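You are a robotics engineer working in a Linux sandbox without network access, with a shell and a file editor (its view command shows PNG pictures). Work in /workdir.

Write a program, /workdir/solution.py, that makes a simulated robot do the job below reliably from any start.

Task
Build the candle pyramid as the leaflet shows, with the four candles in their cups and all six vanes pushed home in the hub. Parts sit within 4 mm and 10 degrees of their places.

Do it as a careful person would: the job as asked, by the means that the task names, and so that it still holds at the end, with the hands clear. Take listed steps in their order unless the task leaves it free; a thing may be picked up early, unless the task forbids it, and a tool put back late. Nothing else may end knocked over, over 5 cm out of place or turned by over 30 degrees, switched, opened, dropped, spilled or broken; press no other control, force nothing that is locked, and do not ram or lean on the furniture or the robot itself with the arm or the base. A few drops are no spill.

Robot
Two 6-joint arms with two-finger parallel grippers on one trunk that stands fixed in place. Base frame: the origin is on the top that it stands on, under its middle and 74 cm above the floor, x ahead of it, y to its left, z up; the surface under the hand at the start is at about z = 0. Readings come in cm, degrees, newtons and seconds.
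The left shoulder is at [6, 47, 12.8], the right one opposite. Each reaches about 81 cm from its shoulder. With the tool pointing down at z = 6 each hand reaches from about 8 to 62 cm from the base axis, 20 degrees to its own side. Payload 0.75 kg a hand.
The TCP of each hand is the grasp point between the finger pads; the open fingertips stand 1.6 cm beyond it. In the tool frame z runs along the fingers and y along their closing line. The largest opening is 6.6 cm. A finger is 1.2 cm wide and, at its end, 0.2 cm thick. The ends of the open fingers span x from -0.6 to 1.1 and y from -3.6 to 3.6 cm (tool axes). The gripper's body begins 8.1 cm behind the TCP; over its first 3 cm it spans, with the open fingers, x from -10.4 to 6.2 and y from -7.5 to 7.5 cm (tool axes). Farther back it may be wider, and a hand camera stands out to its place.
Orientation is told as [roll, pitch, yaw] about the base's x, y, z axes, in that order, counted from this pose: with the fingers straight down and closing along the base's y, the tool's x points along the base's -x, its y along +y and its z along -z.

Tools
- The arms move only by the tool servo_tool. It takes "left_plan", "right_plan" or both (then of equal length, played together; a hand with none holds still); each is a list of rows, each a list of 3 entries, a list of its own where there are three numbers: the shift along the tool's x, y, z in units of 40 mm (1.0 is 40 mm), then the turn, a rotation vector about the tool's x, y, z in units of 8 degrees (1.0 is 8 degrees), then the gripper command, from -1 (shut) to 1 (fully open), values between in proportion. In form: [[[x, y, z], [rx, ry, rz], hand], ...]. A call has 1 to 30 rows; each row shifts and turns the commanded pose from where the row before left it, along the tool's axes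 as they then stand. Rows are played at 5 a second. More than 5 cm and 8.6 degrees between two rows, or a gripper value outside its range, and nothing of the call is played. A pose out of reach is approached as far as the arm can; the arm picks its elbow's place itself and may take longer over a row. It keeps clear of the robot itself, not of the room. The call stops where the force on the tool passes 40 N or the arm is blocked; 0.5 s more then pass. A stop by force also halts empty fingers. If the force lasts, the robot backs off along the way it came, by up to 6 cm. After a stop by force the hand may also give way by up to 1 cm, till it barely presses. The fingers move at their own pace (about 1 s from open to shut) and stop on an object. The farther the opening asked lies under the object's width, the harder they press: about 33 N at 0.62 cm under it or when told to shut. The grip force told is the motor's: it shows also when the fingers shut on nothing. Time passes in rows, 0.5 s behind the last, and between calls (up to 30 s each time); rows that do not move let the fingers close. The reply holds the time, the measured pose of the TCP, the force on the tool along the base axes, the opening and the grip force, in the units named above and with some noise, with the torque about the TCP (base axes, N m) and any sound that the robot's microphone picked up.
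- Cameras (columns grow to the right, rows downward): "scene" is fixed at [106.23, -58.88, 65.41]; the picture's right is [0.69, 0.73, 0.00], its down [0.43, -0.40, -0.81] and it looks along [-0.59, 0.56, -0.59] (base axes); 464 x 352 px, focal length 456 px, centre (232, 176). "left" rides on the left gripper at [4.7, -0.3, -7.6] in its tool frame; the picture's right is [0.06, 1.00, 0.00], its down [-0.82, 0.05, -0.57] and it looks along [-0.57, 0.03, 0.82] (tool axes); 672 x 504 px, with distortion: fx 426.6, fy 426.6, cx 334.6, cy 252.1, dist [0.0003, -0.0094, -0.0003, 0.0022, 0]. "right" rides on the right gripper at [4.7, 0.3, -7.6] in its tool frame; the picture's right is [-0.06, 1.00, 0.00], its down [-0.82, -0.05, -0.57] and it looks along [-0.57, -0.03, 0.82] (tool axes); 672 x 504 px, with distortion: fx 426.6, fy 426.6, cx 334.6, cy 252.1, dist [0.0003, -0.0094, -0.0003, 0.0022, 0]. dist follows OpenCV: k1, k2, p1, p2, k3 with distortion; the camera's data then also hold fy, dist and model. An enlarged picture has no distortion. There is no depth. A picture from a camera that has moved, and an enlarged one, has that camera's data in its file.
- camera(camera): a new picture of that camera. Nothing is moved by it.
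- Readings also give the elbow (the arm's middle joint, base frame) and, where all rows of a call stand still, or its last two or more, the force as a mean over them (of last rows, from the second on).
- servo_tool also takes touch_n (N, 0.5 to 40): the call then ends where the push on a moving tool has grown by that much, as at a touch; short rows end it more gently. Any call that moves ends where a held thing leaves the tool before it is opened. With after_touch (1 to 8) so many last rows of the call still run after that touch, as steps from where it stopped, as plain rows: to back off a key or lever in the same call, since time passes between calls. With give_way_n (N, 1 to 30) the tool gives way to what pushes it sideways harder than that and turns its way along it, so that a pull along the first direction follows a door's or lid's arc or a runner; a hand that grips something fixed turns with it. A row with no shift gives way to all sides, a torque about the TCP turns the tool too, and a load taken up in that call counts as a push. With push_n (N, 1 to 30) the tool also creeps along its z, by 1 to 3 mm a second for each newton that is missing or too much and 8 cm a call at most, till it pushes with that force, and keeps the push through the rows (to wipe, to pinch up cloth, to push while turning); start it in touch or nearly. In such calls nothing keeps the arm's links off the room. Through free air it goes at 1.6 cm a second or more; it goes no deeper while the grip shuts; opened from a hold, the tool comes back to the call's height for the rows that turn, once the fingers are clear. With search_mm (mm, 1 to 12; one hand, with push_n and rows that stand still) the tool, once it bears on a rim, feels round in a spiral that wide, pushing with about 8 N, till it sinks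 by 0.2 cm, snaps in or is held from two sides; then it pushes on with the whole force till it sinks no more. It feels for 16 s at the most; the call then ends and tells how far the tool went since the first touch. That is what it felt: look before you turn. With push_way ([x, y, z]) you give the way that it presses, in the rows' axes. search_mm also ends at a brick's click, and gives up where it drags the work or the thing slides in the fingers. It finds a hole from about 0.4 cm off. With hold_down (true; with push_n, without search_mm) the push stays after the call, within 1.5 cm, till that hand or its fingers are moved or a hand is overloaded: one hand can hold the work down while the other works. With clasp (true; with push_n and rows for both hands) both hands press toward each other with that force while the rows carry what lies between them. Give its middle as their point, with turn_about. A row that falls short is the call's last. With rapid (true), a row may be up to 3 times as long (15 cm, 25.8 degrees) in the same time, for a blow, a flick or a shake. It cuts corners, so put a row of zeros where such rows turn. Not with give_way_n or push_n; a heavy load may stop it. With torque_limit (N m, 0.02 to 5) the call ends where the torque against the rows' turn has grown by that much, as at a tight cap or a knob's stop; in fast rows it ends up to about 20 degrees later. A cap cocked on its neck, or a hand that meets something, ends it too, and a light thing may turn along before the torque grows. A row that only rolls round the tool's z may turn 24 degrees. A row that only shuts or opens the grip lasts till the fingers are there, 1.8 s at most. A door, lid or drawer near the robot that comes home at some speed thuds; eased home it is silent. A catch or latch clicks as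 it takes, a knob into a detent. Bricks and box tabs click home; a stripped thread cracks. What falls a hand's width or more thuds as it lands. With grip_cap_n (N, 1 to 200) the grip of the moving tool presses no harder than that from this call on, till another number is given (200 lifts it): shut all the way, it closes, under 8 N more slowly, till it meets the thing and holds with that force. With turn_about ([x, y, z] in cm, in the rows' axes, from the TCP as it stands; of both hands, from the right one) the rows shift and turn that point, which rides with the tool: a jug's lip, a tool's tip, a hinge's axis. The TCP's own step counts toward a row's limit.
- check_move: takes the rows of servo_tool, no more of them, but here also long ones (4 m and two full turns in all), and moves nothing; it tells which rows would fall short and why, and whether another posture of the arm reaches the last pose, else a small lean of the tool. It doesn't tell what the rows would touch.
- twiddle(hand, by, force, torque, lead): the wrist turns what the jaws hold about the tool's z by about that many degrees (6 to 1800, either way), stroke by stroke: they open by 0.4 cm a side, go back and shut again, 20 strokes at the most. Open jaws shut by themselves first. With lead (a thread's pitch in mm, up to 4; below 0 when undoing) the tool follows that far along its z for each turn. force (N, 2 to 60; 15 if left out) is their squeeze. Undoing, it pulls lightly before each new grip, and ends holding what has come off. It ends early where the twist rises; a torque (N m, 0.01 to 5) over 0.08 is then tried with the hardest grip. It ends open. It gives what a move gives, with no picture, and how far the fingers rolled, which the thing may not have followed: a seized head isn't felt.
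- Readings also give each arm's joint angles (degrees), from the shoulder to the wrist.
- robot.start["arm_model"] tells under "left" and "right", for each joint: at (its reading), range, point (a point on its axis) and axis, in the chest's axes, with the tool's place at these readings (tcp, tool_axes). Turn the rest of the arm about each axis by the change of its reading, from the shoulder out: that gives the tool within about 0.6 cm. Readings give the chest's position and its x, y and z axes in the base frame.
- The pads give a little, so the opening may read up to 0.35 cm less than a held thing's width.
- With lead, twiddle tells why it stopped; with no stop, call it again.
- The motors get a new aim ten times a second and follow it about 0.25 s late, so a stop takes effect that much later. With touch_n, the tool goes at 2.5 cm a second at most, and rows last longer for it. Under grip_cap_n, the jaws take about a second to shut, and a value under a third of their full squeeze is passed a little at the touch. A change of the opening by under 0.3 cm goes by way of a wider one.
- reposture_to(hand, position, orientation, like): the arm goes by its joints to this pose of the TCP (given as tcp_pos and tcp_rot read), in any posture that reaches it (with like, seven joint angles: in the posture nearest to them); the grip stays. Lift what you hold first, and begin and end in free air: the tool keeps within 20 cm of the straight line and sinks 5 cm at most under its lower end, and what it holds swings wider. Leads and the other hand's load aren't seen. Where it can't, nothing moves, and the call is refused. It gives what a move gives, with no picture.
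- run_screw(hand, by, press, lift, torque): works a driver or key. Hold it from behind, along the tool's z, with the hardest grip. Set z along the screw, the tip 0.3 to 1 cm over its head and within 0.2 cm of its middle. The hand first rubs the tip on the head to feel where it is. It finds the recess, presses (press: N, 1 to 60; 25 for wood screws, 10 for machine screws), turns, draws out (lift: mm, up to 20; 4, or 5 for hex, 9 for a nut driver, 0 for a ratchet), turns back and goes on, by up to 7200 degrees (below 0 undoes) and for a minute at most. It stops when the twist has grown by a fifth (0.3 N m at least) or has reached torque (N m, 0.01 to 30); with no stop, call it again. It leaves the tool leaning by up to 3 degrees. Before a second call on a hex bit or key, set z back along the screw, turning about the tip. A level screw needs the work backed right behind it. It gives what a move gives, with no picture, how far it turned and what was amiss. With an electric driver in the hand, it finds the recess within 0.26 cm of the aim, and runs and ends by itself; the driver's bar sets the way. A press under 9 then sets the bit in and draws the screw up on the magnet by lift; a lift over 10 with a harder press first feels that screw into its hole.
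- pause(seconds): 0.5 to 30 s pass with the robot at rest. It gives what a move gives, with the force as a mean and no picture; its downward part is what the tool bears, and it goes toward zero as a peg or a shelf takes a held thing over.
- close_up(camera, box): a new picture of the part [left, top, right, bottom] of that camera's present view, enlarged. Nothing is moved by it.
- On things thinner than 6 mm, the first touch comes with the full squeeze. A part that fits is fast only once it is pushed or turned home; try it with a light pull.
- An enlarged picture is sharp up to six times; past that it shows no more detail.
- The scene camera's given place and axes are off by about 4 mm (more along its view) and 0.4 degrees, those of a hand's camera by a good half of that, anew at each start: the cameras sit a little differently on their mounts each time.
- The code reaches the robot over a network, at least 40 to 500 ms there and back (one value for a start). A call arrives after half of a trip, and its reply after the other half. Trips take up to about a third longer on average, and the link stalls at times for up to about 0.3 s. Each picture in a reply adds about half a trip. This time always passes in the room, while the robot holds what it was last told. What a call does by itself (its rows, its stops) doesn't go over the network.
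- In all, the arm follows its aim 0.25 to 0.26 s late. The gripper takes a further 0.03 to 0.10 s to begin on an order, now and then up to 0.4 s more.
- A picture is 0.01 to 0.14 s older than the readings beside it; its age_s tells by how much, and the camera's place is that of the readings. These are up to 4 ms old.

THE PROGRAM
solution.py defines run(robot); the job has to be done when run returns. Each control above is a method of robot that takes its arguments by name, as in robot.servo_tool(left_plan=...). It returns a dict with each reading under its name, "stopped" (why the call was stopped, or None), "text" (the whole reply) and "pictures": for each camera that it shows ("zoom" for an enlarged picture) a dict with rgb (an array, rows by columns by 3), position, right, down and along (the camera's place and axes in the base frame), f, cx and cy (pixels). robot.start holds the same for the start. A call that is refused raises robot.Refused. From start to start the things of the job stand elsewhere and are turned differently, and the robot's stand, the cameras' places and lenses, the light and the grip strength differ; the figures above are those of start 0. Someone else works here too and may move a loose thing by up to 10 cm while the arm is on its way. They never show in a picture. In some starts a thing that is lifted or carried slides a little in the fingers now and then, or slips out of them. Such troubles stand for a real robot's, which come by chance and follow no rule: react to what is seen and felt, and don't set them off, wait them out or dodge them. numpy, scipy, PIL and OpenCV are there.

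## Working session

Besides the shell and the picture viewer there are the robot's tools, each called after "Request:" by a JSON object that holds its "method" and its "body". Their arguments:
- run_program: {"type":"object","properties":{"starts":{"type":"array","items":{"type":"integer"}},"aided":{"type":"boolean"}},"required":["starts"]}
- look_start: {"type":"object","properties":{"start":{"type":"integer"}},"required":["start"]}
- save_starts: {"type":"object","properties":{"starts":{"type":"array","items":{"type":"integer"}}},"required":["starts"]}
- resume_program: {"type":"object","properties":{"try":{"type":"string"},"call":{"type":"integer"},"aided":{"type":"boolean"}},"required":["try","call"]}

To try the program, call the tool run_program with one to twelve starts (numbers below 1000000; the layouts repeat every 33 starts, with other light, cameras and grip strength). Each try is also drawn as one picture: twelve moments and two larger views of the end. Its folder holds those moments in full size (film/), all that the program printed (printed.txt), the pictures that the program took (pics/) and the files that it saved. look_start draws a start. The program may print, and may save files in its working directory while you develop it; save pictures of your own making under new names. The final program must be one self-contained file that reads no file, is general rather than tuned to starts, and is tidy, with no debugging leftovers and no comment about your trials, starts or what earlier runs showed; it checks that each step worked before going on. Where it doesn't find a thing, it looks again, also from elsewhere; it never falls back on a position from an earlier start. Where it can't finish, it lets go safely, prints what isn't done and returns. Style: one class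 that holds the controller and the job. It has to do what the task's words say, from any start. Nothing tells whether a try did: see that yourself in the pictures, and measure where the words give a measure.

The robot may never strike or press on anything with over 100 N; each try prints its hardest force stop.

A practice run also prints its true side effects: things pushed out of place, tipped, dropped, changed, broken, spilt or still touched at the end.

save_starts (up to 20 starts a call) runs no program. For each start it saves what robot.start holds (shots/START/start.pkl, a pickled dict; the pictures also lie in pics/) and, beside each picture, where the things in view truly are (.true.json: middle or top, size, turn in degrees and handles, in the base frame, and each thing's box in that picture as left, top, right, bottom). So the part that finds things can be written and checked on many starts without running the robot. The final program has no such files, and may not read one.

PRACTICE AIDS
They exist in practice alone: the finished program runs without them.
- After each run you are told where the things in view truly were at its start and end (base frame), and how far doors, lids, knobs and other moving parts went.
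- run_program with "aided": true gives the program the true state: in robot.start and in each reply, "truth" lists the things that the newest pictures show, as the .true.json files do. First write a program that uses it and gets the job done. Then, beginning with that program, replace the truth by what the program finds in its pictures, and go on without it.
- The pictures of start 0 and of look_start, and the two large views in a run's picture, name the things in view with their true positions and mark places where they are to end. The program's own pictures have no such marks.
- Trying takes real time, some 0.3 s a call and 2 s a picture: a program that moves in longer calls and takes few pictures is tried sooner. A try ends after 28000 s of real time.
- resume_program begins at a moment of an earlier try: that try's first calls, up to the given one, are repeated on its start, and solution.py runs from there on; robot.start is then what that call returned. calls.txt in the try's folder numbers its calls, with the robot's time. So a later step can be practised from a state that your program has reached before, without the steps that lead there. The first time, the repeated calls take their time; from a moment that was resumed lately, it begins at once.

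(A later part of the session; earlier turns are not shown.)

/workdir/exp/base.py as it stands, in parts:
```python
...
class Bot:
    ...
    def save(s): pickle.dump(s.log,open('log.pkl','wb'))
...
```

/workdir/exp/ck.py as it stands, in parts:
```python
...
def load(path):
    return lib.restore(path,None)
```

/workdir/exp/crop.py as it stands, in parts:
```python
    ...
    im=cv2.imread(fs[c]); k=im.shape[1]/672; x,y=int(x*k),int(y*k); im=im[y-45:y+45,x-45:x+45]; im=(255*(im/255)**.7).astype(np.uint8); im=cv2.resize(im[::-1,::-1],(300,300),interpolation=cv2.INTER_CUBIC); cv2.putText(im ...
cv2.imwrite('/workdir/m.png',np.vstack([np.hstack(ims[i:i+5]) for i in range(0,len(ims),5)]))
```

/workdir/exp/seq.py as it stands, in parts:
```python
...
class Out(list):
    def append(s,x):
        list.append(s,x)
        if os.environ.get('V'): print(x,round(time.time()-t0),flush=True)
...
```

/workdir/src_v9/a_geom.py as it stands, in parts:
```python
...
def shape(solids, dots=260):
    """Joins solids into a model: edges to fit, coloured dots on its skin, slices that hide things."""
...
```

Request:
{"method": "run_program", "body": {"starts": [312,313,314,315,316,317,318,319,320,321,322,323]}}

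```text
start 312: the program ran to its end; ended at 916 s after 675 calls; force stops 0; side effects: none; picture: runs/041_start312/film.png
truly, at the start (base frame, cm): pyramid foot middle [46.1, -3.1, 2.9], turned -3.0 degrees; tree turntable middle [63.6, -12.5, 3.8], turned -80.0 degrees; turned post middle [54.0, -34.7, 2.2], turned 37.0 degrees; turned post middle [59.0, -34.7, 2.2], turned 37.0 degrees; pyramid yoke middle [63.8, 10.2, 2.0], turned -6.0 degrees; brass shaft middle [48.0, -30.2, 2.6], turned -180.0 degrees; small beeswax candle middle [41.0, -39.2, 4.3], turned 90.0 degrees; small beeswax candle middle [41.0, -34.4, 4.3], turned 90.0 degrees; small beeswax candle middle [41.0, -29.6, 4.3], turned 90.0 degrees; small beeswax candle middle [41.0, -24.8, 4.3], turned 90.0 degrees; vane hub middle [63.8, 1.1, 4.4], turned -147.0 degrees; pyramid vane middle [45.1, 10.3, 2.1], turned 90.0 degrees; pyramid vane middle [45.1, 16.5, 2.1], turned 90.0 degrees; pyramid vane middle [45.1, 22.7, 2.1], turned 90.0 degrees; pyramid vane middle [45.1, 28.9, 2.1], turned 90.0 degrees; pyramid vane middle [59.1, 16.5, 2.1], turned 90.0 degrees
truly, at the end (base frame, cm): pyramid foot middle [46.1, -3.1, 2.9], turned -3.0 degrees; tree turntable middle [46.1, -3.1, 5.4], turned -3.0 degrees; turned post middle [52.3, -3.4, 10.0], turned 87.0 degrees; turned post middle [40.0, -2.8, 10.0], turned 87.0 degrees; pyramid yoke middle [46.2, -3.1, 16.1], turned -2.0 degrees; brass shaft middle [46.2, -3.1, 11.5], turned 2.0 degrees; small beeswax candle middle [41.2, -7.6, 5.9], turned -41.0 degrees; small beeswax candle middle [41.7, 1.7, 5.9], turned 67.0 degrees; small beeswax candle middle [50.6, -8.0, 5.9], turned 152.0 degrees; small beeswax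 candle middle [51.0, 1.3, 5.9], turned -152.0 degrees; vane hub middle [46.3, -3.0, 20.6], turned 19.0 degrees; pyramid vane middle [40.6, -4.9, 21.4], turned 111.0 degrees; pyramid vane middle [50.8, -7.0, 21.2], turned -132.0 degrees; pyramid vane middle [52.1, -1.1, 21.1], turned -72.0 degrees; pyramid vane middle [41.9, 1.1, 21.3], turned 49.0 degrees; pyramid vane middle [45.1, -8.9, 21.3], turned 169.0 degrees
The pyramid is built.

start 313: the program ran to its end; ended at 1100 s after 644 calls; force stops 0; side effects: none; picture: runs/041_start313/film.png
truly, at the start (base frame, cm): pyramid foot middle [46.7, 6.9, 2.9], turned -10.0 degrees; tree turntable middle [64.9, -8.8, 3.8], turned 103.0 degrees; turned post middle [53.5, -25.0, 2.2], turned 17.0 degrees; turned post middle [58.5, -25.1, 2.2], turned 17.0 degrees; pyramid yoke middle [60.6, 15.0, 2.0], turned -81.0 degrees; brass shaft middle [47.6, -20.4, 2.6], turned 179.0 degrees; small beeswax candle middle [40.4, -29.3, 4.3], turned 89.0 degrees; small beeswax candle middle [40.5, -24.5, 4.3], turned 89.0 degrees; small beeswax candle middle [40.6, -19.7, 4.3], turned 89.0 degrees; small beeswax candle middle [40.6, -14.9, 4.3], turned 89.0 degrees; vane hub middle [41.3, -7.8, 4.4], turned 89.0 degrees; pyramid vane middle [45.4, 20.2, 2.1], turned 89.0 degrees; pyramid vane middle [45.5, 26.4, 2.1], turned 89.0 degrees; pyramid vane middle [45.6, 32.6, 2.1], turned 89.0 degrees; pyramid vane middle [45.7, 38.7, 2.1], turned 89.0 degrees; pyramid vane middle [59.5, 26.1, 2.1], turned 89.0 degrees
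truly, at the end (base frame, cm): pyramid foot middle [46.7, 6.9, 2.9], turned -10.0 degrees; tree turntable middle [46.7, 6.9, 5.4], turned 170.0 degrees; turned post middle [52.9, 5.9, 10.0], turned 81.0 degrees; turned post middle [40.6, 7.9, 10.0], turned 80.0 degrees; pyramid yoke middle [46.8, 6.9, 16.1], turned -9.0 degrees; brass shaft middle [46.8, 6.9, 11.5], turned 107.0 degrees; small beeswax candle middle [41.3, 3.1, 5.9], turned 103.0 degrees; small beeswax candle middle [50.6, 1.5, 5.9], turned -12.0 degrees; small beeswax candle middle [42.9, 12.3, 5.9], turned -16.0 degrees; small beeswax candle middle [52.1, 10.7, 5.9], turned 57.0 degrees; vane hub middle [46.9, 6.8, 20.6], turned -90.0 degrees; pyramid vane middle [52.2, 9.7, 21.2], turned -60.0 degrees; pyramid vane middle [47.0, 12.8, 21.3], turned 0.0 degrees; pyramid vane middle [41.7, 3.8, 21.3], turned 121.0 degrees; pyramid vane middle [41.7, 9.7, 21.4], turned 64.0 degrees; pyramid vane middle [52.2, 3.8, 21.2], turned -118.0 degrees
The pyramid is built.

start 314: the program ran to its end; ended at 808 s after 620 calls; force stops 0; side effects: none; picture: runs/041_start314/film.png
truly, at the start (base frame, cm): pyramid foot middle [48.5, 4.0, 2.9], turned 88.0 degrees; tree turntable middle [67.1, -13.1, 3.8], turned 65.0 degrees; turned post middle [52.7, -27.7, 2.2], turned 30.0 degrees; turned post middle [57.7, -27.8, 2.2], turned 30.0 degrees; pyramid yoke middle [64.8, 1.1, 2.0], turned -59.0 degrees; brass shaft middle [46.8, -23.0, 2.6], turned 178.0 degrees; small beeswax candle middle [39.5, -31.8, 4.3], turned 88.0 degrees; small beeswax candle middle [39.7, -27.0, 4.3], turned 88.0 degrees; small beeswax candle middle [39.8, -22.2, 4.3], turned 88.0 degrees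; small beeswax candle middle [39.9, -17.4, 4.3], turned 88.0 degrees; vane hub middle [34.8, -22.5, 4.4], turned -179.0 degrees; pyramid vane middle [45.1, 17.6, 2.1], turned 88.0 degrees; pyramid vane middle [45.2, 23.8, 2.1], turned 88.0 degrees; pyramid vane middle [45.4, 29.9, 2.1], turned 88.0 degrees; pyramid vane middle [45.6, 36.1, 2.1], turned 88.0 degrees; pyramid vane middle [59.2, 23.4, 2.1], turned 88.0 degrees
truly, at the end (base frame, cm): pyramid foot middle [48.5, 4.0, 2.9], turned 88.0 degrees; tree turntable middle [48.5, 4.0, 5.4], turned 89.0 degrees; turned post middle [48.7, 10.2, 10.0], turned 89.0 degrees; turned post middle [48.4, -2.2, 10.0], turned 89.0 degrees; pyramid yoke middle [48.6, 4.0, 16.1], turned -91.0 degrees; brass shaft middle [48.5, 4.0, 11.5], turned 21.0 degrees; small beeswax candle middle [53.0, -0.8, 5.9], turned 56.0 degrees; small beeswax candle middle [53.4, 8.5, 5.9], turned 99.0 degrees; small beeswax candle middle [43.8, -0.6, 5.9], turned 77.0 degrees; small beeswax candle middle [44.0, 8.8, 5.9], turned -172.0 degrees; vane hub middle [48.6, 4.1, 20.6], turned 100.0 degrees; pyramid vane middle [49.6, -1.8, 21.3], turned -170.0 degrees; pyramid vane middle [53.3, 7.9, 21.2], turned -51.0 degrees; pyramid vane middle [43.0, 6.3, 21.3], turned 70.0 degrees; pyramid vane middle [44.0, 0.3, 21.4], turned 132.0 degrees; pyramid vane middle [54.3, 1.9, 21.2], turned -111.0 degrees
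The pyramid is built.

start 315: the program ran to its end; ended at 1340 s after 759 calls; force stops 0; side effects: none; picture: runs/041_start315/film.png
truly, at the start (base frame, cm): pyramid foot middle [47.9, -5.6, 2.9], turned 89.0 degrees; tree turntable middle [65.8, -28.7, 3.8], turned -93.0 degrees; turned post middle [52.4, -37.2, 2.2], turned 69.0 degrees; turned post middle [57.4, -37.3, 2.2], turned 69.0 degrees; pyramid yoke middle [64.7, -0.1, 2.0], turned 96.0 degrees; brass shaft middle [46.5, -32.6, 2.6], turned 179.0 degrees; small beeswax candle middle [39.3, -41.5, 4.3], turned 89.0 degrees; small beeswax candle middle [39.4, -36.7, 4.3], turned 89.0 degrees; small beeswax candle middle [39.5, -31.9, 4.3], turned 89.0 degrees; small beeswax candle middle [39.6, -27.1, 4.3], turned 89.0 degrees; vane hub middle [29.7, -36.2, 3.0], turned -66.0 degrees; pyramid vane middle [44.3, 7.9, 2.1], turned 89.0 degrees; pyramid vane middle [44.4, 14.1, 2.1], turned 89.0 degrees; pyramid vane middle [44.5, 20.3, 2.1], turned 89.0 degrees; pyramid vane middle [44.6, 26.5, 2.1], turned 89.0 degrees; pyramid vane middle [58.4, 13.9, 2.1], turned 89.0 degrees
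truly, at the end (base frame, cm): pyramid foot middle [47.9, -5.6, 2.9], turned 89.0 degrees; tree turntable middle [47.9, -5.6, 5.4], turned -90.0 degrees; turned post middle [48.0, 0.6, 10.0], turned 89.0 degrees; turned post middle [47.9, -11.8, 10.0], turned 88.0 degrees; pyramid yoke middle [47.9, -5.6, 16.1], turned 89.0 degrees; brass shaft middle [47.9, -5.6, 11.5], turned -26.0 degrees; small beeswax candle middle [43.2, -10.2, 5.9], turned -69.0 degrees; small beeswax candle middle [52.6, -10.4, 5.9], turned -55.0 degrees; small beeswax candle middle [52.7, -1.1, 5.9], turned 136.0 degrees; small beeswax candle middle [43.4, -0.9, 5.9], turned 59.0 degrees; vane hub middle [48.0, -5.6, 20.6], turned -8.0 degrees; pyramid vane middle [50.2, -11.2, 21.2], turned -158.0 degrees; pyramid vane middle [54.0, -6.6, 21.2], turned -99.0 degrees; pyramid vane middle [45.9, 0.0, 21.3], turned 22.0 degrees; pyramid vane middle [42.1, -4.8, 21.4], turned 84.0 degrees; pyramid vane middle [44.2, -10.3, 21.3], turned 142.0 degrees
The pyramid is built.

start 316: the program ran to its end; ended at 1008 s after 712 calls; force stops 0; side effects: none; picture: runs/041_start316/film.png
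truly, at the start (base frame, cm): pyramid foot middle [53.7, -7.6, 2.9], turned 148.0 degrees; tree turntable middle [67.3, -33.7, 3.8], turned 53.0 degrees; turned post middle [54.0, -36.5, 2.2], turned 151.0 degrees; turned post middle [59.0, -36.5, 2.2], turned 151.0 degrees; pyramid yoke middle [68.4, -4.7, 2.0], turned 91.0 degrees; brass shaft middle [48.0, -32.0, 2.6], turned 180.0 degrees; small beeswax candle middle [41.0, -41.0, 4.3], turned 90.0 degrees; small beeswax candle middle [41.0, -36.2, 4.3], turned 90.0 degrees; small beeswax candle middle [41.0, -31.4, 4.3], turned 90.0 degrees; small beeswax candle middle [41.0, -26.6, 4.3], turned 90.0 degrees; vane hub middle [32.1, -31.5, 3.0], turned 20.0 degrees; pyramid vane middle [45.2, 8.5, 2.1], turned 90.0 degrees; pyramid vane middle [45.2, 14.7, 2.1], turned 90.0 degrees; pyramid vane middle [45.2, 20.9, 2.1], turned 90.0 degrees; pyramid vane middle [45.2, 27.1, 2.1], turned 90.0 degrees; pyramid vane middle [59.2, 14.7, 2.1], turned 90.0 degrees
truly, at the end (base frame, cm): pyramid foot middle [53.7, -7.6, 2.9], turned 148.0 degrees; tree turntable middle [53.7, -7.6, 5.4], turned 150.0 degrees; turned post middle [48.5, -4.3, 10.0], turned 59.0 degrees; turned post middle [59.0, -10.9, 10.0], turned 57.0 degrees; pyramid yoke middle [53.8, -7.6, 16.1], turned 148.0 degrees; brass shaft middle [53.8, -7.6, 11.5], turned 66.0 degrees; small beeswax candle middle [52.3, -1.2, 5.9], turned 113.0 degrees; small beeswax candle middle [47.2, -9.1, 5.9], turned 110.0 degrees; small beeswax candle middle [55.2, -14.0, 5.9], turned 89.0 degrees; small beeswax candle middle [60.2, -6.1, 5.9], turned 166.0 degrees; vane hub middle [53.9, -7.6, 20.6], turned -22.0 degrees; pyramid vane middle [49.1, -11.2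, 21.3], turned 129.0 degrees; pyramid vane middle [54.7, -13.5, 21.2], turned -172.0 degrees; pyramid vane middle [58.7, -3.9, 21.2], turned -53.0 degrees; pyramid vane middle [48.4, -5.3, 21.4], turned 70.0 degrees; pyramid vane middle [59.5, -9.9, 21.2], turned -112.0 degrees
The pyramid is built.

start 317: the program ran to its end; ended at 897 s after 628 calls; force stops 0; side effects: none; picture: runs/041_start317/film.png
truly, at the start (base frame, cm): pyramid foot middle [49.2, -8.4, 2.9], turned 76.0 degrees; tree turntable middle [66.6, -20.7, 3.8], turned 108.0 degrees; turned post middle [57.9, -34.1, 2.2], turned 22.0 degrees; turned post middle [62.9, -34.2, 2.2], turned 22.0 degrees; pyramid yoke middle [67.2, -2.8, 2.0], turned 89.0 degrees; brass shaft middle [52.1, -29.4, 2.6], turned 179.0 degrees; small beeswax candle middle [44.8, -38.3, 4.3], turned 89.0 degrees; small beeswax candle middle [44.9, -33.5, 4.3], turned 89.0 degrees; small beeswax candle middle [45.1, -28.7, 4.3], turned 89.0 degrees; small beeswax candle middle [45.2, -23.9, 4.3], turned 89.0 degrees; vane hub middle [38.3, -32.8, 3.0], turned -106.0 degrees; pyramid vane middle [50.3, 11.1, 2.1], turned 89.0 degrees; pyramid vane middle [50.4, 17.3, 2.1], turned 89.0 degrees; pyramid vane middle [50.6, 23.5, 2.1], turned 89.0 degrees; pyramid vane middle [50.7, 29.7, 2.1], turned 89.0 degrees; pyramid vane middle [64.4, 17.0, 2.1], turned 89.0 degrees
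truly, at the end (base frame, cm): pyramid foot middle [49.2, -8.4, 2.9], turned 85.0 degrees; tree turntable middle [49.2, -8.5, 5.4], turned 85.0 degrees; turned post middle [49.8, -2.3, 10.0], turned 83.0 degrees; turned post middle [48.7, -14.6, 10.0], turned 84.0 degrees; pyramid yoke middle [49.3, -8.4, 16.1], turned 85.0 degrees; brass shaft middle [49.2, -8.4, 11.5], turned 28.0 degrees; small beeswax candle middle [44.2, -12.6, 5.9], turned 54.0 degrees; small beeswax candle middle [53.5, -13.6, 5.9], turned -86.0 degrees; small beeswax candle middle [54.3, -4.3, 5.9], turned 86.0 degrees; small beeswax candle middle [45.0, -3.3, 5.9], turned 55.0 degrees; vane hub middle [49.3, -8.4, 20.6], turned -91.0 degrees; pyramid vane middle [44.0, -11.2, 21.3], turned 119.0 degrees; pyramid vane middle [54.4, -11.6, 21.2], turned -122.0 degrees; pyramid vane middle [49.6, -2.4, 21.2], turned -1.0 degrees; pyramid vane middle [44.2, -5.2, 21.3], turned 60.0 degrees; pyramid vane middle [49.1, -14.4, 21.3], turned 178.0 degrees
The pyramid is built.

start 318: the program ran to its end; ended at 903 s after 623 calls; force stops 0; side effects: none; picture: runs/041_start318/film.png
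truly, at the start (base frame, cm): pyramid foot middle [48.3, 4.4, 2.9], turned 90.0 degrees; tree turntable middle [64.0, -5.2, 3.8], turned 17.0 degrees; turned post middle [53.6, -27.1, 2.2], turned 27.0 degrees; turned post middle [58.6, -27.0, 2.2], turned 27.0 degrees; pyramid yoke middle [62.6, 11.5, 2.0], turned 65.0 degrees; brass shaft middle [47.6, -22.6, 2.6], turned -180.0 degrees; small beeswax candle middle [40.6, -31.7, 4.3], turned 90.0 degrees; small beeswax candle middle [40.6, -26.9, 4.3], turned 90.0 degrees; small beeswax candle middle [40.5, -22.1, 4.3], turned 90.0 degrees; small beeswax candle middle [40.5, -17.3, 4.3], turned 90.0 degrees; vane hub middle [41.0, -10.2, 4.4], turned 90.0 degrees; pyramid vane middle [44.4, 17.9, 2.1], turned 90.0 degrees; pyramid vane middle [44.4, 24.1, 2.1], turned 90.0 degrees; pyramid vane middle [44.3, 30.3, 2.1], turned 90.0 degrees; pyramid vane middle [44.3, 36.5, 2.1], turned 90.0 degrees; pyramid vane middle [58.4, 24.2, 2.1], turned 90.0 degrees
truly, at the end (base frame, cm): pyramid foot middle [48.3, 4.4, 2.9], turned 90.0 degrees; tree turntable middle [48.3, 4.4, 5.4], turned 91.0 degrees; turned post middle [48.4, -1.7, 10.0], turned 91.0 degrees; turned post middle [48.3, 10.7, 10.0], turned 90.0 degrees; pyramid yoke middle [48.4, 4.5, 16.1], turned 91.0 degrees; brass shaft middle [48.4, 4.5, 11.5], turned 15.0 degrees; small beeswax candle middle [43.7, -0.2, 5.9], turned 52.0 degrees; small beeswax candle middle [53.1, -0.2, 5.9], turned -111.0 degrees; small beeswax candle middle [52.9, 9.2, 5.9], turned 83.0 degrees; small beeswax candle middle [43.7, 9.1, 5.9], turned -14.0 degrees; vane hub middle [48.5, 4.6, 20.6], turned -90.0 degrees; pyramid vane middle [48.4, -1.4, 21.3], turned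 180.0 degrees; pyramid vane middle [53.8, 7.5, 21.1], turned -61.0 degrees; pyramid vane middle [48.7, 10.6, 21.2], turned -1.0 degrees; pyramid vane middle [43.3, 1.7, 21.4], turned 121.0 degrees; pyramid vane middle [53.7, 1.5, 21.2], turned -121.0 degrees
The pyramid is built.

start 319: the program ran to its end; ended at 1015 s after 766 calls; force stops 0; side effects: none; picture: runs/041_start319/film.png
truly, at the start (base frame, cm): pyramid foot middle [44.1, 7.1, 2.9], turned 7.0 degrees; tree turntable middle [59.4, -8.9, 3.8], turned 91.0 degrees; turned post middle [54.1, -24.5, 2.2], turned 14.0 degrees; turned post middle [59.1, -24.4, 2.2], turned 14.0 degrees; pyramid yoke middle [63.6, 4.2, 2.0], turned 80.0 degrees; brass shaft middle [48.1, -20.1, 2.6], turned -179.0 degrees; small beeswax candle middle [41.2, -29.2, 4.3], turned 91.0 degrees; small beeswax candle middle [41.1, -24.4, 4.3], turned 91.0 degrees; small beeswax candle middle [41.1, -19.6, 4.3], turned 91.0 degrees; small beeswax candle middle [41.0, -14.8, 4.3], turned 91.0 degrees; vane hub middle [44.7, -38.2, 3.0], turned -153.0 degrees; pyramid vane middle [44.8, 20.4, 2.1], turned 91.0 degrees; pyramid vane middle [44.7, 26.6, 2.1], turned 91.0 degrees; pyramid vane middle [44.6, 32.8, 2.1], turned 91.0 degrees; pyramid vane middle [44.6, 39.0, 2.1], turned 91.0 degrees; pyramid vane middle [58.7, 26.8, 2.1], turned 91.0 degrees
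truly, at the end (base frame, cm): pyramid foot middle [44.1, 7.1, 2.9], turned 7.0 degrees; tree turntable middle [44.1, 7.1, 5.4], turned -174.0 degrees; turned post middle [38.0, 6.3, 10.0], turned 98.0 degrees; turned post middle [50.3, 7.8, 10.0], turned 97.0 degrees; pyramid yoke middle [44.2, 7.0, 16.1], turned -173.0 degrees; brass shaft middle [44.2, 7.0, 11.5], turned 99.0 degrees; small beeswax candle middle [40.1, 1.9, 5.9], turned 168.0 degrees; small beeswax candle middle [48.2, 12.3, 5.9], turned 151.0 degrees; small beeswax candle middle [39.0, 11.1, 5.9], turned -13.0 degrees; small beeswax candle middle [49.4, 3.0, 5.9], turned 151.0 degrees; vane hub middle [44.4, 7.0, 20.6], turned -156.0 degrees; pyramid vane middle [49.9, 9.3, 21.2], turned -66.0 degrees; pyramid vane middle [49.2, 3.4, 21.1], turned -126.0 degrees; pyramid vane middle [43.9, 1.0, 21.3], turned 179.0 degrees; pyramid vane middle [39.5, 10.5, 21.4], turned 55.0 degrees; pyramid vane middle [45.1, 13.1, 21.2], turned -7.0 degrees
The pyramid is built.

start 320: the program ran to its end; ended at 1023 s after 733 calls; force stops 0; side effects: none; picture: runs/041_start320/film.png
truly, at the start (base frame, cm): pyramid foot middle [48.4, -10.5, 2.9], turned -2.0 degrees; tree turntable middle [67.5, -36.0, 3.8], turned 98.0 degrees; turned post middle [54.7, -35.7, 2.2], turned 64.0 degrees; turned post middle [59.7, -35.5, 2.2], turned 64.0 degrees; pyramid yoke middle [62.3, -3.9, 2.0], turned 92.0 degrees; brass shaft middle [48.6, -31.3, 2.6], turned -178.0 degrees; small beeswax candle middle [41.8, -40.5, 4.3], turned 92.0 degrees; small beeswax candle middle [41.7, -35.7, 4.3], turned 92.0 degrees; small beeswax candle middle [41.5, -30.9, 4.3], turned 92.0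 degrees; small beeswax candle middle [41.4, -26.1, 4.3], turned 92.0 degrees; vane hub middle [40.9, -48.5, 3.0], turned 112.0 degrees; pyramid vane middle [44.6, 9.1, 2.1], turned 92.0 degrees; pyramid vane middle [44.4, 15.3, 2.1], turned 92.0 degrees; pyramid vane middle [44.3, 21.5, 2.1], turned 92.0 degrees; pyramid vane middle [44.1, 27.7, 2.1], turned 92.0 degrees; pyramid vane middle [58.4, 15.7, 2.1], turned 92.0 degrees
truly, at the end (base frame, cm): pyramid foot middle [48.4, -10.5, 2.9], turned -2.0 degrees; tree turntable middle [48.3, -10.5, 5.4], turned 179.0 degrees; turned post middle [42.2, -10.3, 10.0], turned 90.0 degrees; turned post middle [54.6, -10.8, 10.0], turned 88.0 degrees; pyramid yoke middle [48.4, -10.6, 16.1], turned -2.0 degrees; brass shaft middle [48.4, -10.5, 11.5], turned -19.0 degrees; small beeswax candle middle [43.5, -15.0, 5.9], turned -48.0 degrees; small beeswax candle middle [53.2, -6.0, 5.9], turned -174.0 degrees; small beeswax candle middle [43.9, -5.6, 5.9], turned 157.0 degrees; small beeswax candle middle [52.8, -15.4, 5.9], turned 137.0 degrees; vane hub middle [48.5, -10.6, 20.6], turned 144.0 degrees; pyramid vane middle [49.2, -4.6, 21.3], turned -6.0 degrees; pyramid vane middle [54.1, -8.2, 21.2], turned -67.0 degrees; pyramid vane middle [48.0, -16.6, 21.3], turned 178.0 degrees; pyramid vane middle [43.7, -7.1, 21.4], turned 57.0 degrees; pyramid vane middle [53.4, -14.1, 21.2], turned -124.0 degrees
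The pyramid is built.

start 321: the program ran to its end; ended at 1084 s after 780 calls; force stops 0; side effects: none; picture: runs/041_start321/film.png
truly, at the start (base frame, cm): pyramid foot middle [57.2, 4.1, 2.9], turned -3.0 degrees; tree turntable middle [59.1, -11.9, 3.8], turned 89.0 degrees; turned post middle [53.4, -27.4, 2.2], turned 162.0 degrees; turned post middle [58.4, -27.4, 2.2], turned 162.0 degrees; pyramid yoke middle [70.8, 12.8, 0.6], turned 89.0 degrees; brass shaft middle [47.5, -22.8, 2.6], turned 179.0 degrees; small beeswax candle middle [40.3, -31.7, 4.3], turned 89.0 degrees; small beeswax candle middle [40.4, -26.9, 4.3], turned 89.0 degrees; small beeswax candle middle [40.4, -22.1, 4.3], turned 89.0 degrees; small beeswax candle middle [40.5, -17.3, 4.3], turned 89.0 degrees; vane hub middle [66.1, -22.0, 4.4], turned -115.0 degrees; pyramid vane middle [45.2, 17.8, 2.1], turned 89.0 degrees; pyramid vane middle [45.2, 24.0, 2.1], turned 89.0 degrees; pyramid vane middle [45.3, 30.2, 2.1], turned 89.0 degrees; pyramid vane middle [45.4, 36.4, 2.1], turned 89.0 degrees; pyramid vane middle [59.2, 23.8, 2.1], turned 89.0 degrees
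truly, at the end (base frame, cm): pyramid foot middle [57.2, 4.1, 2.9], turned -3.0 degrees; tree turntable middle [57.1, 4.1, 5.4], turned 180.0 degrees; turned post middle [63.4, 3.8, 10.0], turned 67.0 degrees; turned post middle [51.0, 4.4, 10.0], turned 87.0 degrees; pyramid yoke middle [57.2, 4.1, 16.1], turned 177.0 degrees; brass shaft middle [57.2, 4.1, 11.5], turned 75.0 degrees; small beeswax candle middle [52.8, 8.9, 5.9], turned 138.0 degrees; small beeswax candle middle [62.1, 8.5, 5.9], turned 121.0 degrees; small beeswax candle middle [52.3, -0.3, 5.9], turned -153.0 degrees; small beeswax candle middle [61.6, -0.8, 5.9], turned -170.0 degrees; vane hub middle [57.2, 4.1, 20.6], turned -62.0 degrees; pyramid vane middle [54.0, -1.0, 21.3], turned 148.0 degrees; pyramid vane middle [63.3, 3.8, 21.2], turned -93.0 degrees; pyramid vane middle [54.5, 9.5, 21.3], turned 28.0 degrees; pyramid vane middle [51.2, 4.3, 21.4], turned 91.0 degrees; pyramid vane middle [60.0, -1.3, 21.2], turned -153.0 degrees
The pyramid is built.

start 322: the program ran to its end; ended at 877 s after 654 calls; force stops 0; side effects: none; picture: runs/041_start322/film.png
truly, at the start (base frame, cm): pyramid foot middle [48.4, 4.8, 2.9], turned 92.0 degrees; tree turntable middle [58.1, -10.8, 3.8], turned -134.0 degrees; turned post middle [54.3, -26.5, 2.2], turned 25.0 degrees; turned post middle [59.3, -26.4, 2.2], turned 25.0 degrees; pyramid yoke middle [65.1, 12.8, 2.0], turned -63.0 degrees; brass shaft middle [48.2, -22.2, 2.6], turned -178.0 degrees; small beeswax candle middle [41.4, -31.4, 4.3], turned 92.0 degrees; small beeswax candle middle [41.3, -26.6, 4.3], turned 92.0 degrees; small beeswax candle middle [41.1, -21.8, 4.3], turned 92.0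 degrees; small beeswax candle middle [41.0, -17.0, 4.3], turned 92.0 degrees; vane hub middle [41.3, -9.9, 4.4], turned 92.0 degrees; pyramid vane middle [44.2, 18.2, 2.1], turned 92.0 degrees; pyramid vane middle [44.0, 24.4, 2.1], turned 92.0 degrees; pyramid vane middle [43.8, 30.6, 2.1], turned 92.0 degrees; pyramid vane middle [43.6, 36.8, 2.1], turned 92.0 degrees; pyramid vane middle [58.0, 24.8, 2.1], turned 92.0 degrees
truly, at the end (base frame, cm): pyramid foot middle [48.4, 4.8, 2.9], turned 92.0 degrees; tree turntable middle [48.4, 4.8, 5.4], turned -89.0 degrees; turned post middle [48.6, -1.4, 10.0], turned 91.0 degrees; turned post middle [48.2, 11.0, 10.0], turned 91.0 degrees; pyramid yoke middle [48.4, 4.9, 16.1], turned -88.0 degrees; brass shaft middle [48.4, 4.9, 11.5], turned 57.0 degrees; small beeswax candle middle [43.8, 0.0, 5.9], turned -71.0 degrees; small beeswax candle middle [53.1, 0.3, 5.9], turned -109.0 degrees; small beeswax candle middle [43.6, 9.3, 5.9], turned -172.0 degrees; small beeswax candle middle [52.9, 9.7, 5.9], turned 78.0 degrees; vane hub middle [48.5, 5.0, 20.6], turned 162.0 degrees; pyramid vane middle [49.7, -0.9, 21.3], turned -167.0 degrees; pyramid vane middle [53.0, 9.0, 21.2], turned -48.0 degrees; pyramid vane middle [47.3, 10.9, 21.2], turned 12.0 degrees; pyramid vane middle [44.0, 1.0, 21.4], turned 134.0 degrees; pyramid vane middle [54.2, 3.1, 21.2], turned -108.0 degrees
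The pyramid is built.

start 323: the program ran to its end; ended at 843 s after 654 calls; force stops 0; side effects: none; picture: runs/041_start323/film.png
truly, at the start (base frame, cm): pyramid foot middle [42.8, 6.0, 2.9], turned -2.0 degrees; tree turntable middle [34.8, -31.4, 3.5], turned -177.0 degrees; turned post middle [54.4, -25.1, 2.2], turned 16.0 degrees; turned post middle [59.4, -25.1, 2.2], turned 16.0 degrees; pyramid yoke middle [62.3, 6.5, 2.0], turned 91.0 degrees; brass shaft middle [48.4, -20.8, 2.6], turned -179.0 degrees; small beeswax candle middle [41.5, -29.9, 4.3], turned 91.0 degrees; small beeswax candle middle [41.4, -25.1, 4.3], turned 91.0 degrees; small beeswax candle middle [41.4, -20.3, 4.3], turned 91.0 degrees; small beeswax candle middle [41.3, -15.5, 4.3], turned 91.0 degrees; vane hub middle [61.0, -8.1, 4.4], turned -111.0 degrees; pyramid vane middle [44.8, 19.7, 2.1], turned 91.0 degrees; pyramid vane middle [44.7, 25.9, 2.1], turned 91.0 degrees; pyramid vane middle [44.6, 32.1, 2.1], turned 91.0 degrees; pyramid vane middle [44.4, 38.3, 2.1], turned 91.0 degrees; pyramid vane middle [58.7, 26.1, 2.1], turned 91.0 degrees
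truly, at the end (base frame, cm): pyramid foot middle [42.9, 6.1, 2.9], turned -1.0 degrees; tree turntable middle [42.9, 6.1, 5.4], turned -1.0 degrees; turned post middle [36.7, 6.2, 10.0], turned 89.0 degrees; turned post middle [49.1, 5.9, 10.0], turned 89.0 degrees; pyramid yoke middle [42.9, 6.0, 16.1], turned 179.0 degrees; brass shaft middle [42.9, 6.1, 11.5], turned 53.0 degrees; small beeswax candle middle [38.4, 10.9, 5.9], turned 107.0 degrees; small beeswax candle middle [38.1, 1.6, 5.9], turned 158.0 degrees; small beeswax candle middle [47.5, 1.3, 5.9], turned 129.0 degrees; small beeswax candle middle [47.7, 10.6, 5.9], turned 90.0 degrees; vane hub middle [42.9, 6.0, 20.6], turned 140.0 degrees; pyramid vane middle [48.6, 7.9, 21.3], turned -71.0 degrees; pyramid vane middle [47.4, 2.1, 21.3], turned -130.0 degrees; pyramid vane middle [41.9, 0.1, 21.3], turned 174.0 degrees; pyramid vane middle [38.3, 10.0, 21.3], turned 50.0 degrees; pyramid vane middle [44.1, 11.9, 21.3], turned -11.0 degrees
The pyramid is built.
```

```bash
cd /workdir; ls runs/041_start312 runs/041_start312/film | head -40; ls runs/041_start312/pics | tail -5; python3 -c "
from PIL import Image
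print(Image.open('runs/041_start312/film.png').size)"; cat runs/041_start312/printed.txt; ls exp
```

```text
runs/041_start312:
calls.txt
film
film.png
pics
printed.txt
solution.py

runs/041_start312/film:
00_0s.png
01_44s.png
02_71s.png
03_112s.png
04_171s.png
05_222s.png
06_277s.png
07_377s.png
08_542s.png
09_711s.png
10_796s.png
11_916s.png
721_zoom.png
722_zoom.json
722_zoom.png
723_right.json
723_right.png
(1280, 1000)
The pyramid is built.
P.json
_all.py
an8.py
an8b.py
an8c.py
an8d.py
an8e.py
an8f.py
an9.py
base.py
base2.py
c_shim.py
cal.pkl
chk1.py
ck.py
col.py
col2.py
conv.py
crop.py
d3.py
dbg1.py
dbg2.py
dev.py
dims.py
dims2.py
e1.py
e2.py
e3.py
e4.py
e5.py
e6.py
edit.py
fing.pkl
fing.py
lay.py
lib.py
lint.py
mis.py
mos.py
o1.txt
o2.txt
off1.py
off2.py
ov
pl.py
pm.py
reach.py
rect.py
replay.py
run1.py
run2.py
run3.py
run3_body.py
run4.py
scenecal.pkl
seq.py
seqA.out
seqB.out
sheet.py
stands.pkl
stats.py
stripf.py
t.py
t1.py
t10.py
t11.py
t12.py
t13.py
t14.py
t15.py
t2.py
t20.py
t21.py
t22.py
t23.py
t24.py
t25.py
t26.py
t27.py
t28.out
t28.py
t29.py
t3.py
t30.py
t31.py
t32.py
t33.py
t34.py
t35.py
t4.py
t40.py
t41.py
t42.py
t43.py
t44.py
t45.py
t46.py
t5.py
t50.py
t51.py
t52.py
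t53.py
t6.py
t7.py
t8.py
t9.py
v1.py
```

View /workdir/runs/041_start321/film.png

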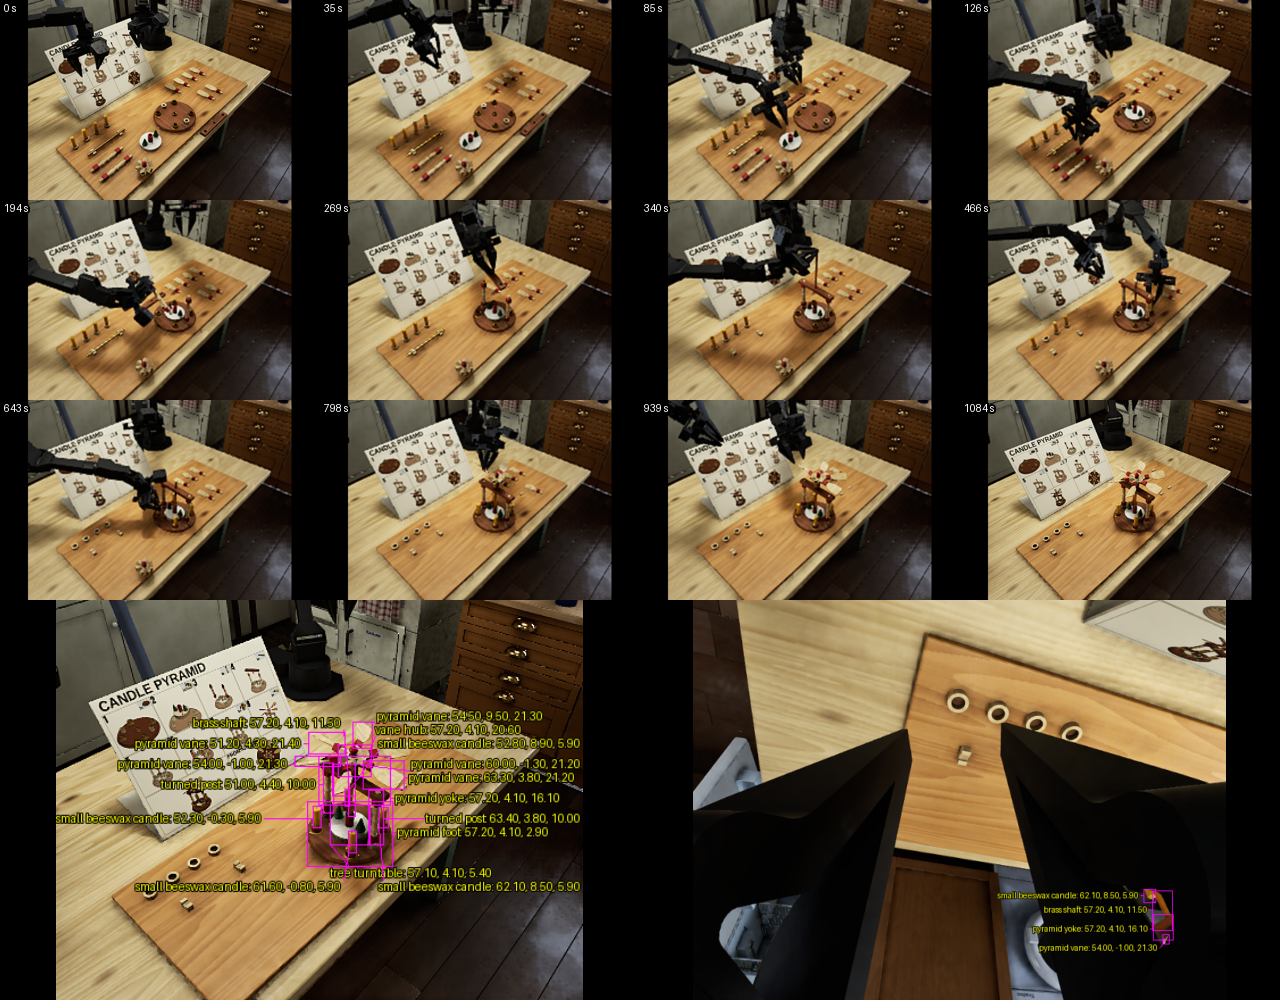

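```bash
cd /workdir; cat > exp/ends.py <<'E'
import sys, glob, json, numpy as np, cv2
from PIL import Image
tiles=[]
for d in sorted(glob.glob(f'/workdir/runs/{sys.argv[1]}_start*')):
    z=[f for f in sorted(glob.glob(d+'/pics/*_zoom.json'), key=lambda f:int(f.split('/')[-1].split('_')[0]))]
    for f in z[::-1]:
        j=json.load(open(f))
        p=j.get('position') or j.get('camera',{}).get('position')
        if p[0]>90: break
    im=np.array(Image.open(f[:-5]+'.png').convert('RGB'))
    s=min(400/im.shape[1],400/im.shape[0]); im=cv2.resize(im,None,fx=s,fy=s,interpolation=cv2.INTER_AREA)
    t=np.zeros((400,400,3),np.uint8); t[:im.shape[0],:im.shape[1]]=im[:400,:400]
    cv2.putText(t,d.split('start')[-1]+' '+f.split('/')[-1][:4],(4,18),0,.6,(0,255,255),2); tiles.append(t)
while len(tiles)%4: tiles.append(tiles[0]*0)
Image.fromarray(np.vstack([np.hstack(tiles[i:i+4]) for i in range(0,len(tiles),4)])).save('/workdir/m.png')
E
python3 exp/ends.py 041
```

```text
(no output)
```

View /workdir/m.png

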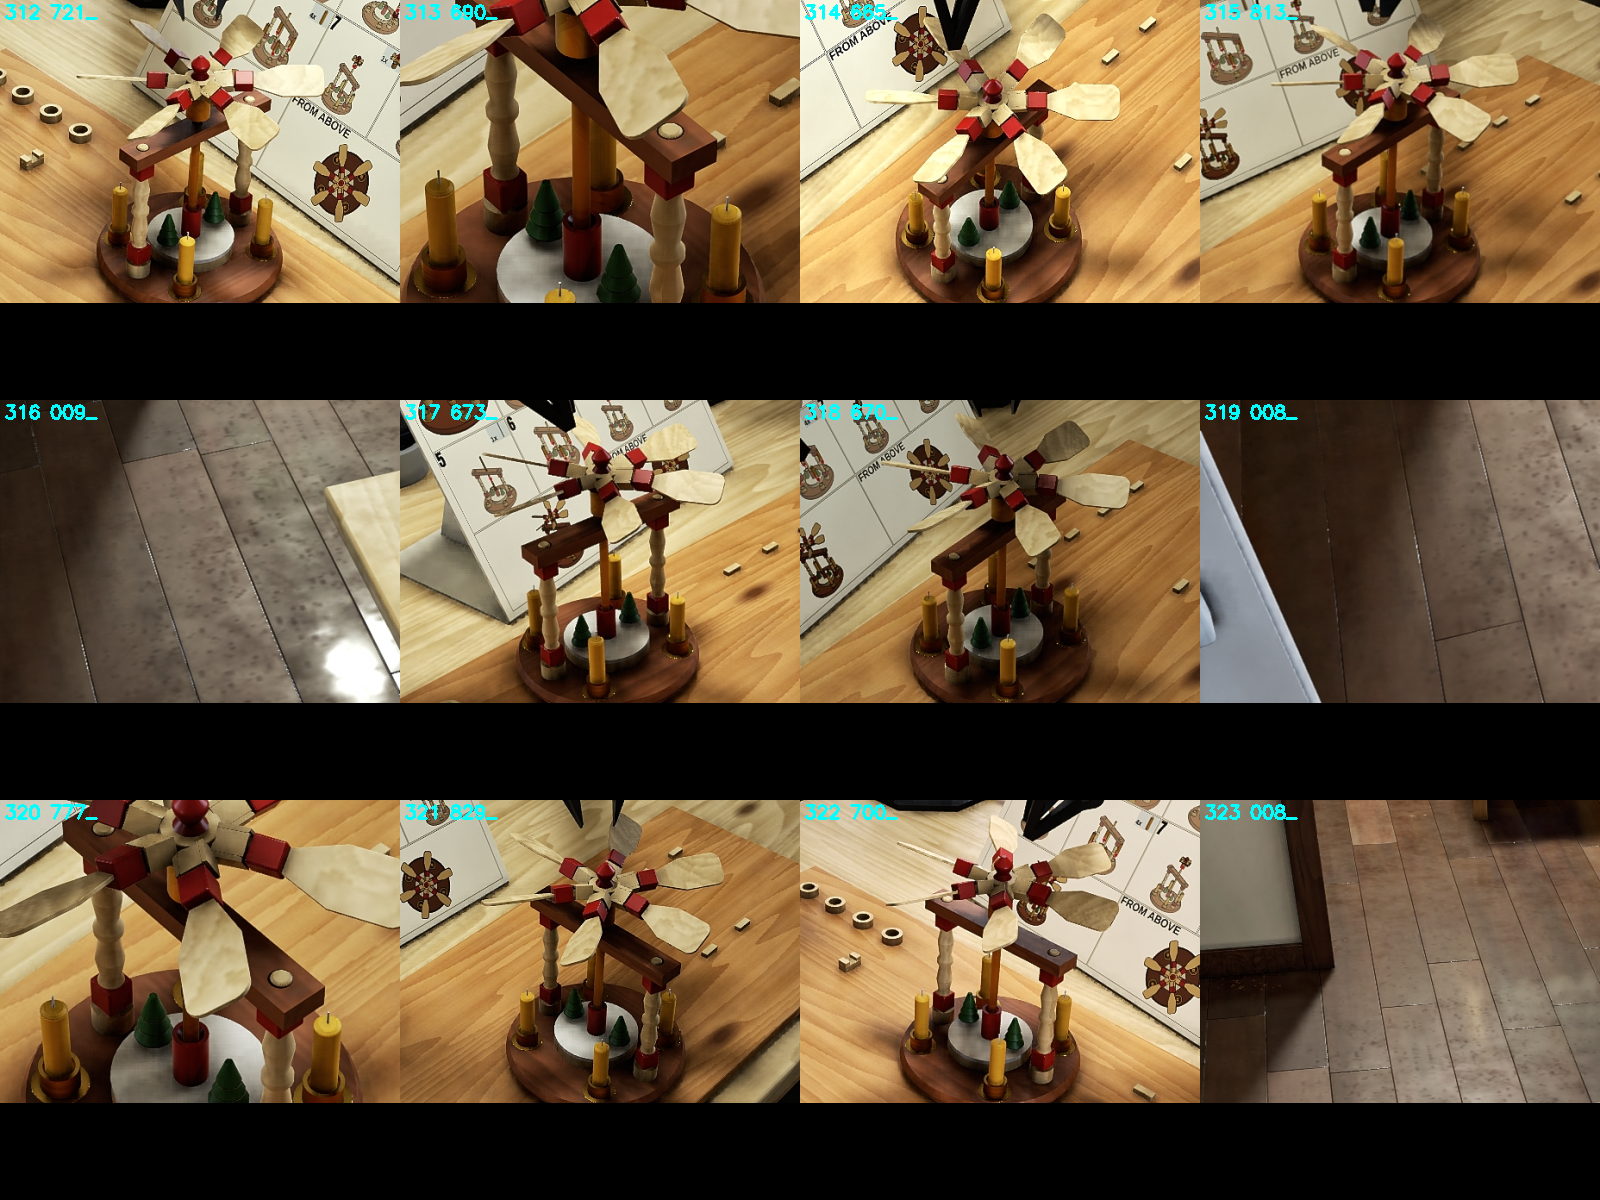

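```bash
cd /workdir; cat > exp/ends.py <<'E'
import sys, glob, json, numpy as np, cv2
from PIL import Image
tiles=[]
for d in sorted(glob.glob(f'/workdir/runs/{sys.argv[1]}_start*')):
    if len(sys.argv)>2 and d.split('start')[-1] not in sys.argv[2:]: continue
    z=[f for f in sorted(glob.glob(d+'/pics/*_zoom.json'), key=lambda f:int(f.split('/')[-1].split('_')[0]))]
    js={f:json.load(open(f)) for f in z[:1]+z[-25:]}
    sc=[f for f in z[-25:] if np.allclose(js[f]['position'],js[z[0]]['position'],atol=.1)][-3:]
    f=min(sc[::-1],key=lambda f:round(js[f]['f']/300))
    im=np.array(Image.open(f[:-5]+'.png').convert('RGB'))
    s=400/im.shape[1]; im=cv2.resize(im,None,fx=s,fy=s,interpolation=cv2.INTER_AREA)
    t=np.zeros((304,400,3),np.uint8); t[:im.shape[0],:im.shape[1]]=im[:304,:400]
    cv2.putText(t,d.split('start')[-1]+' '+f.split('/')[-1][:4]+'/'+z[-1].split('/')[-1][:3],(4,18),0,.6,(0,255,255),2); tiles.append(t)
c=4 if len(tiles)>6 else 3
while len(tiles)%c: tiles.append(tiles[0]*0)
Image.fromarray(np.vstack([np.hstack(tiles[i:i+c]) for i in range(0,len(tiles),c)])).save('/workdir/m.png')
E
python3 exp/ends.py 041 313 316 319 320 323
```

```text
(no output)
```

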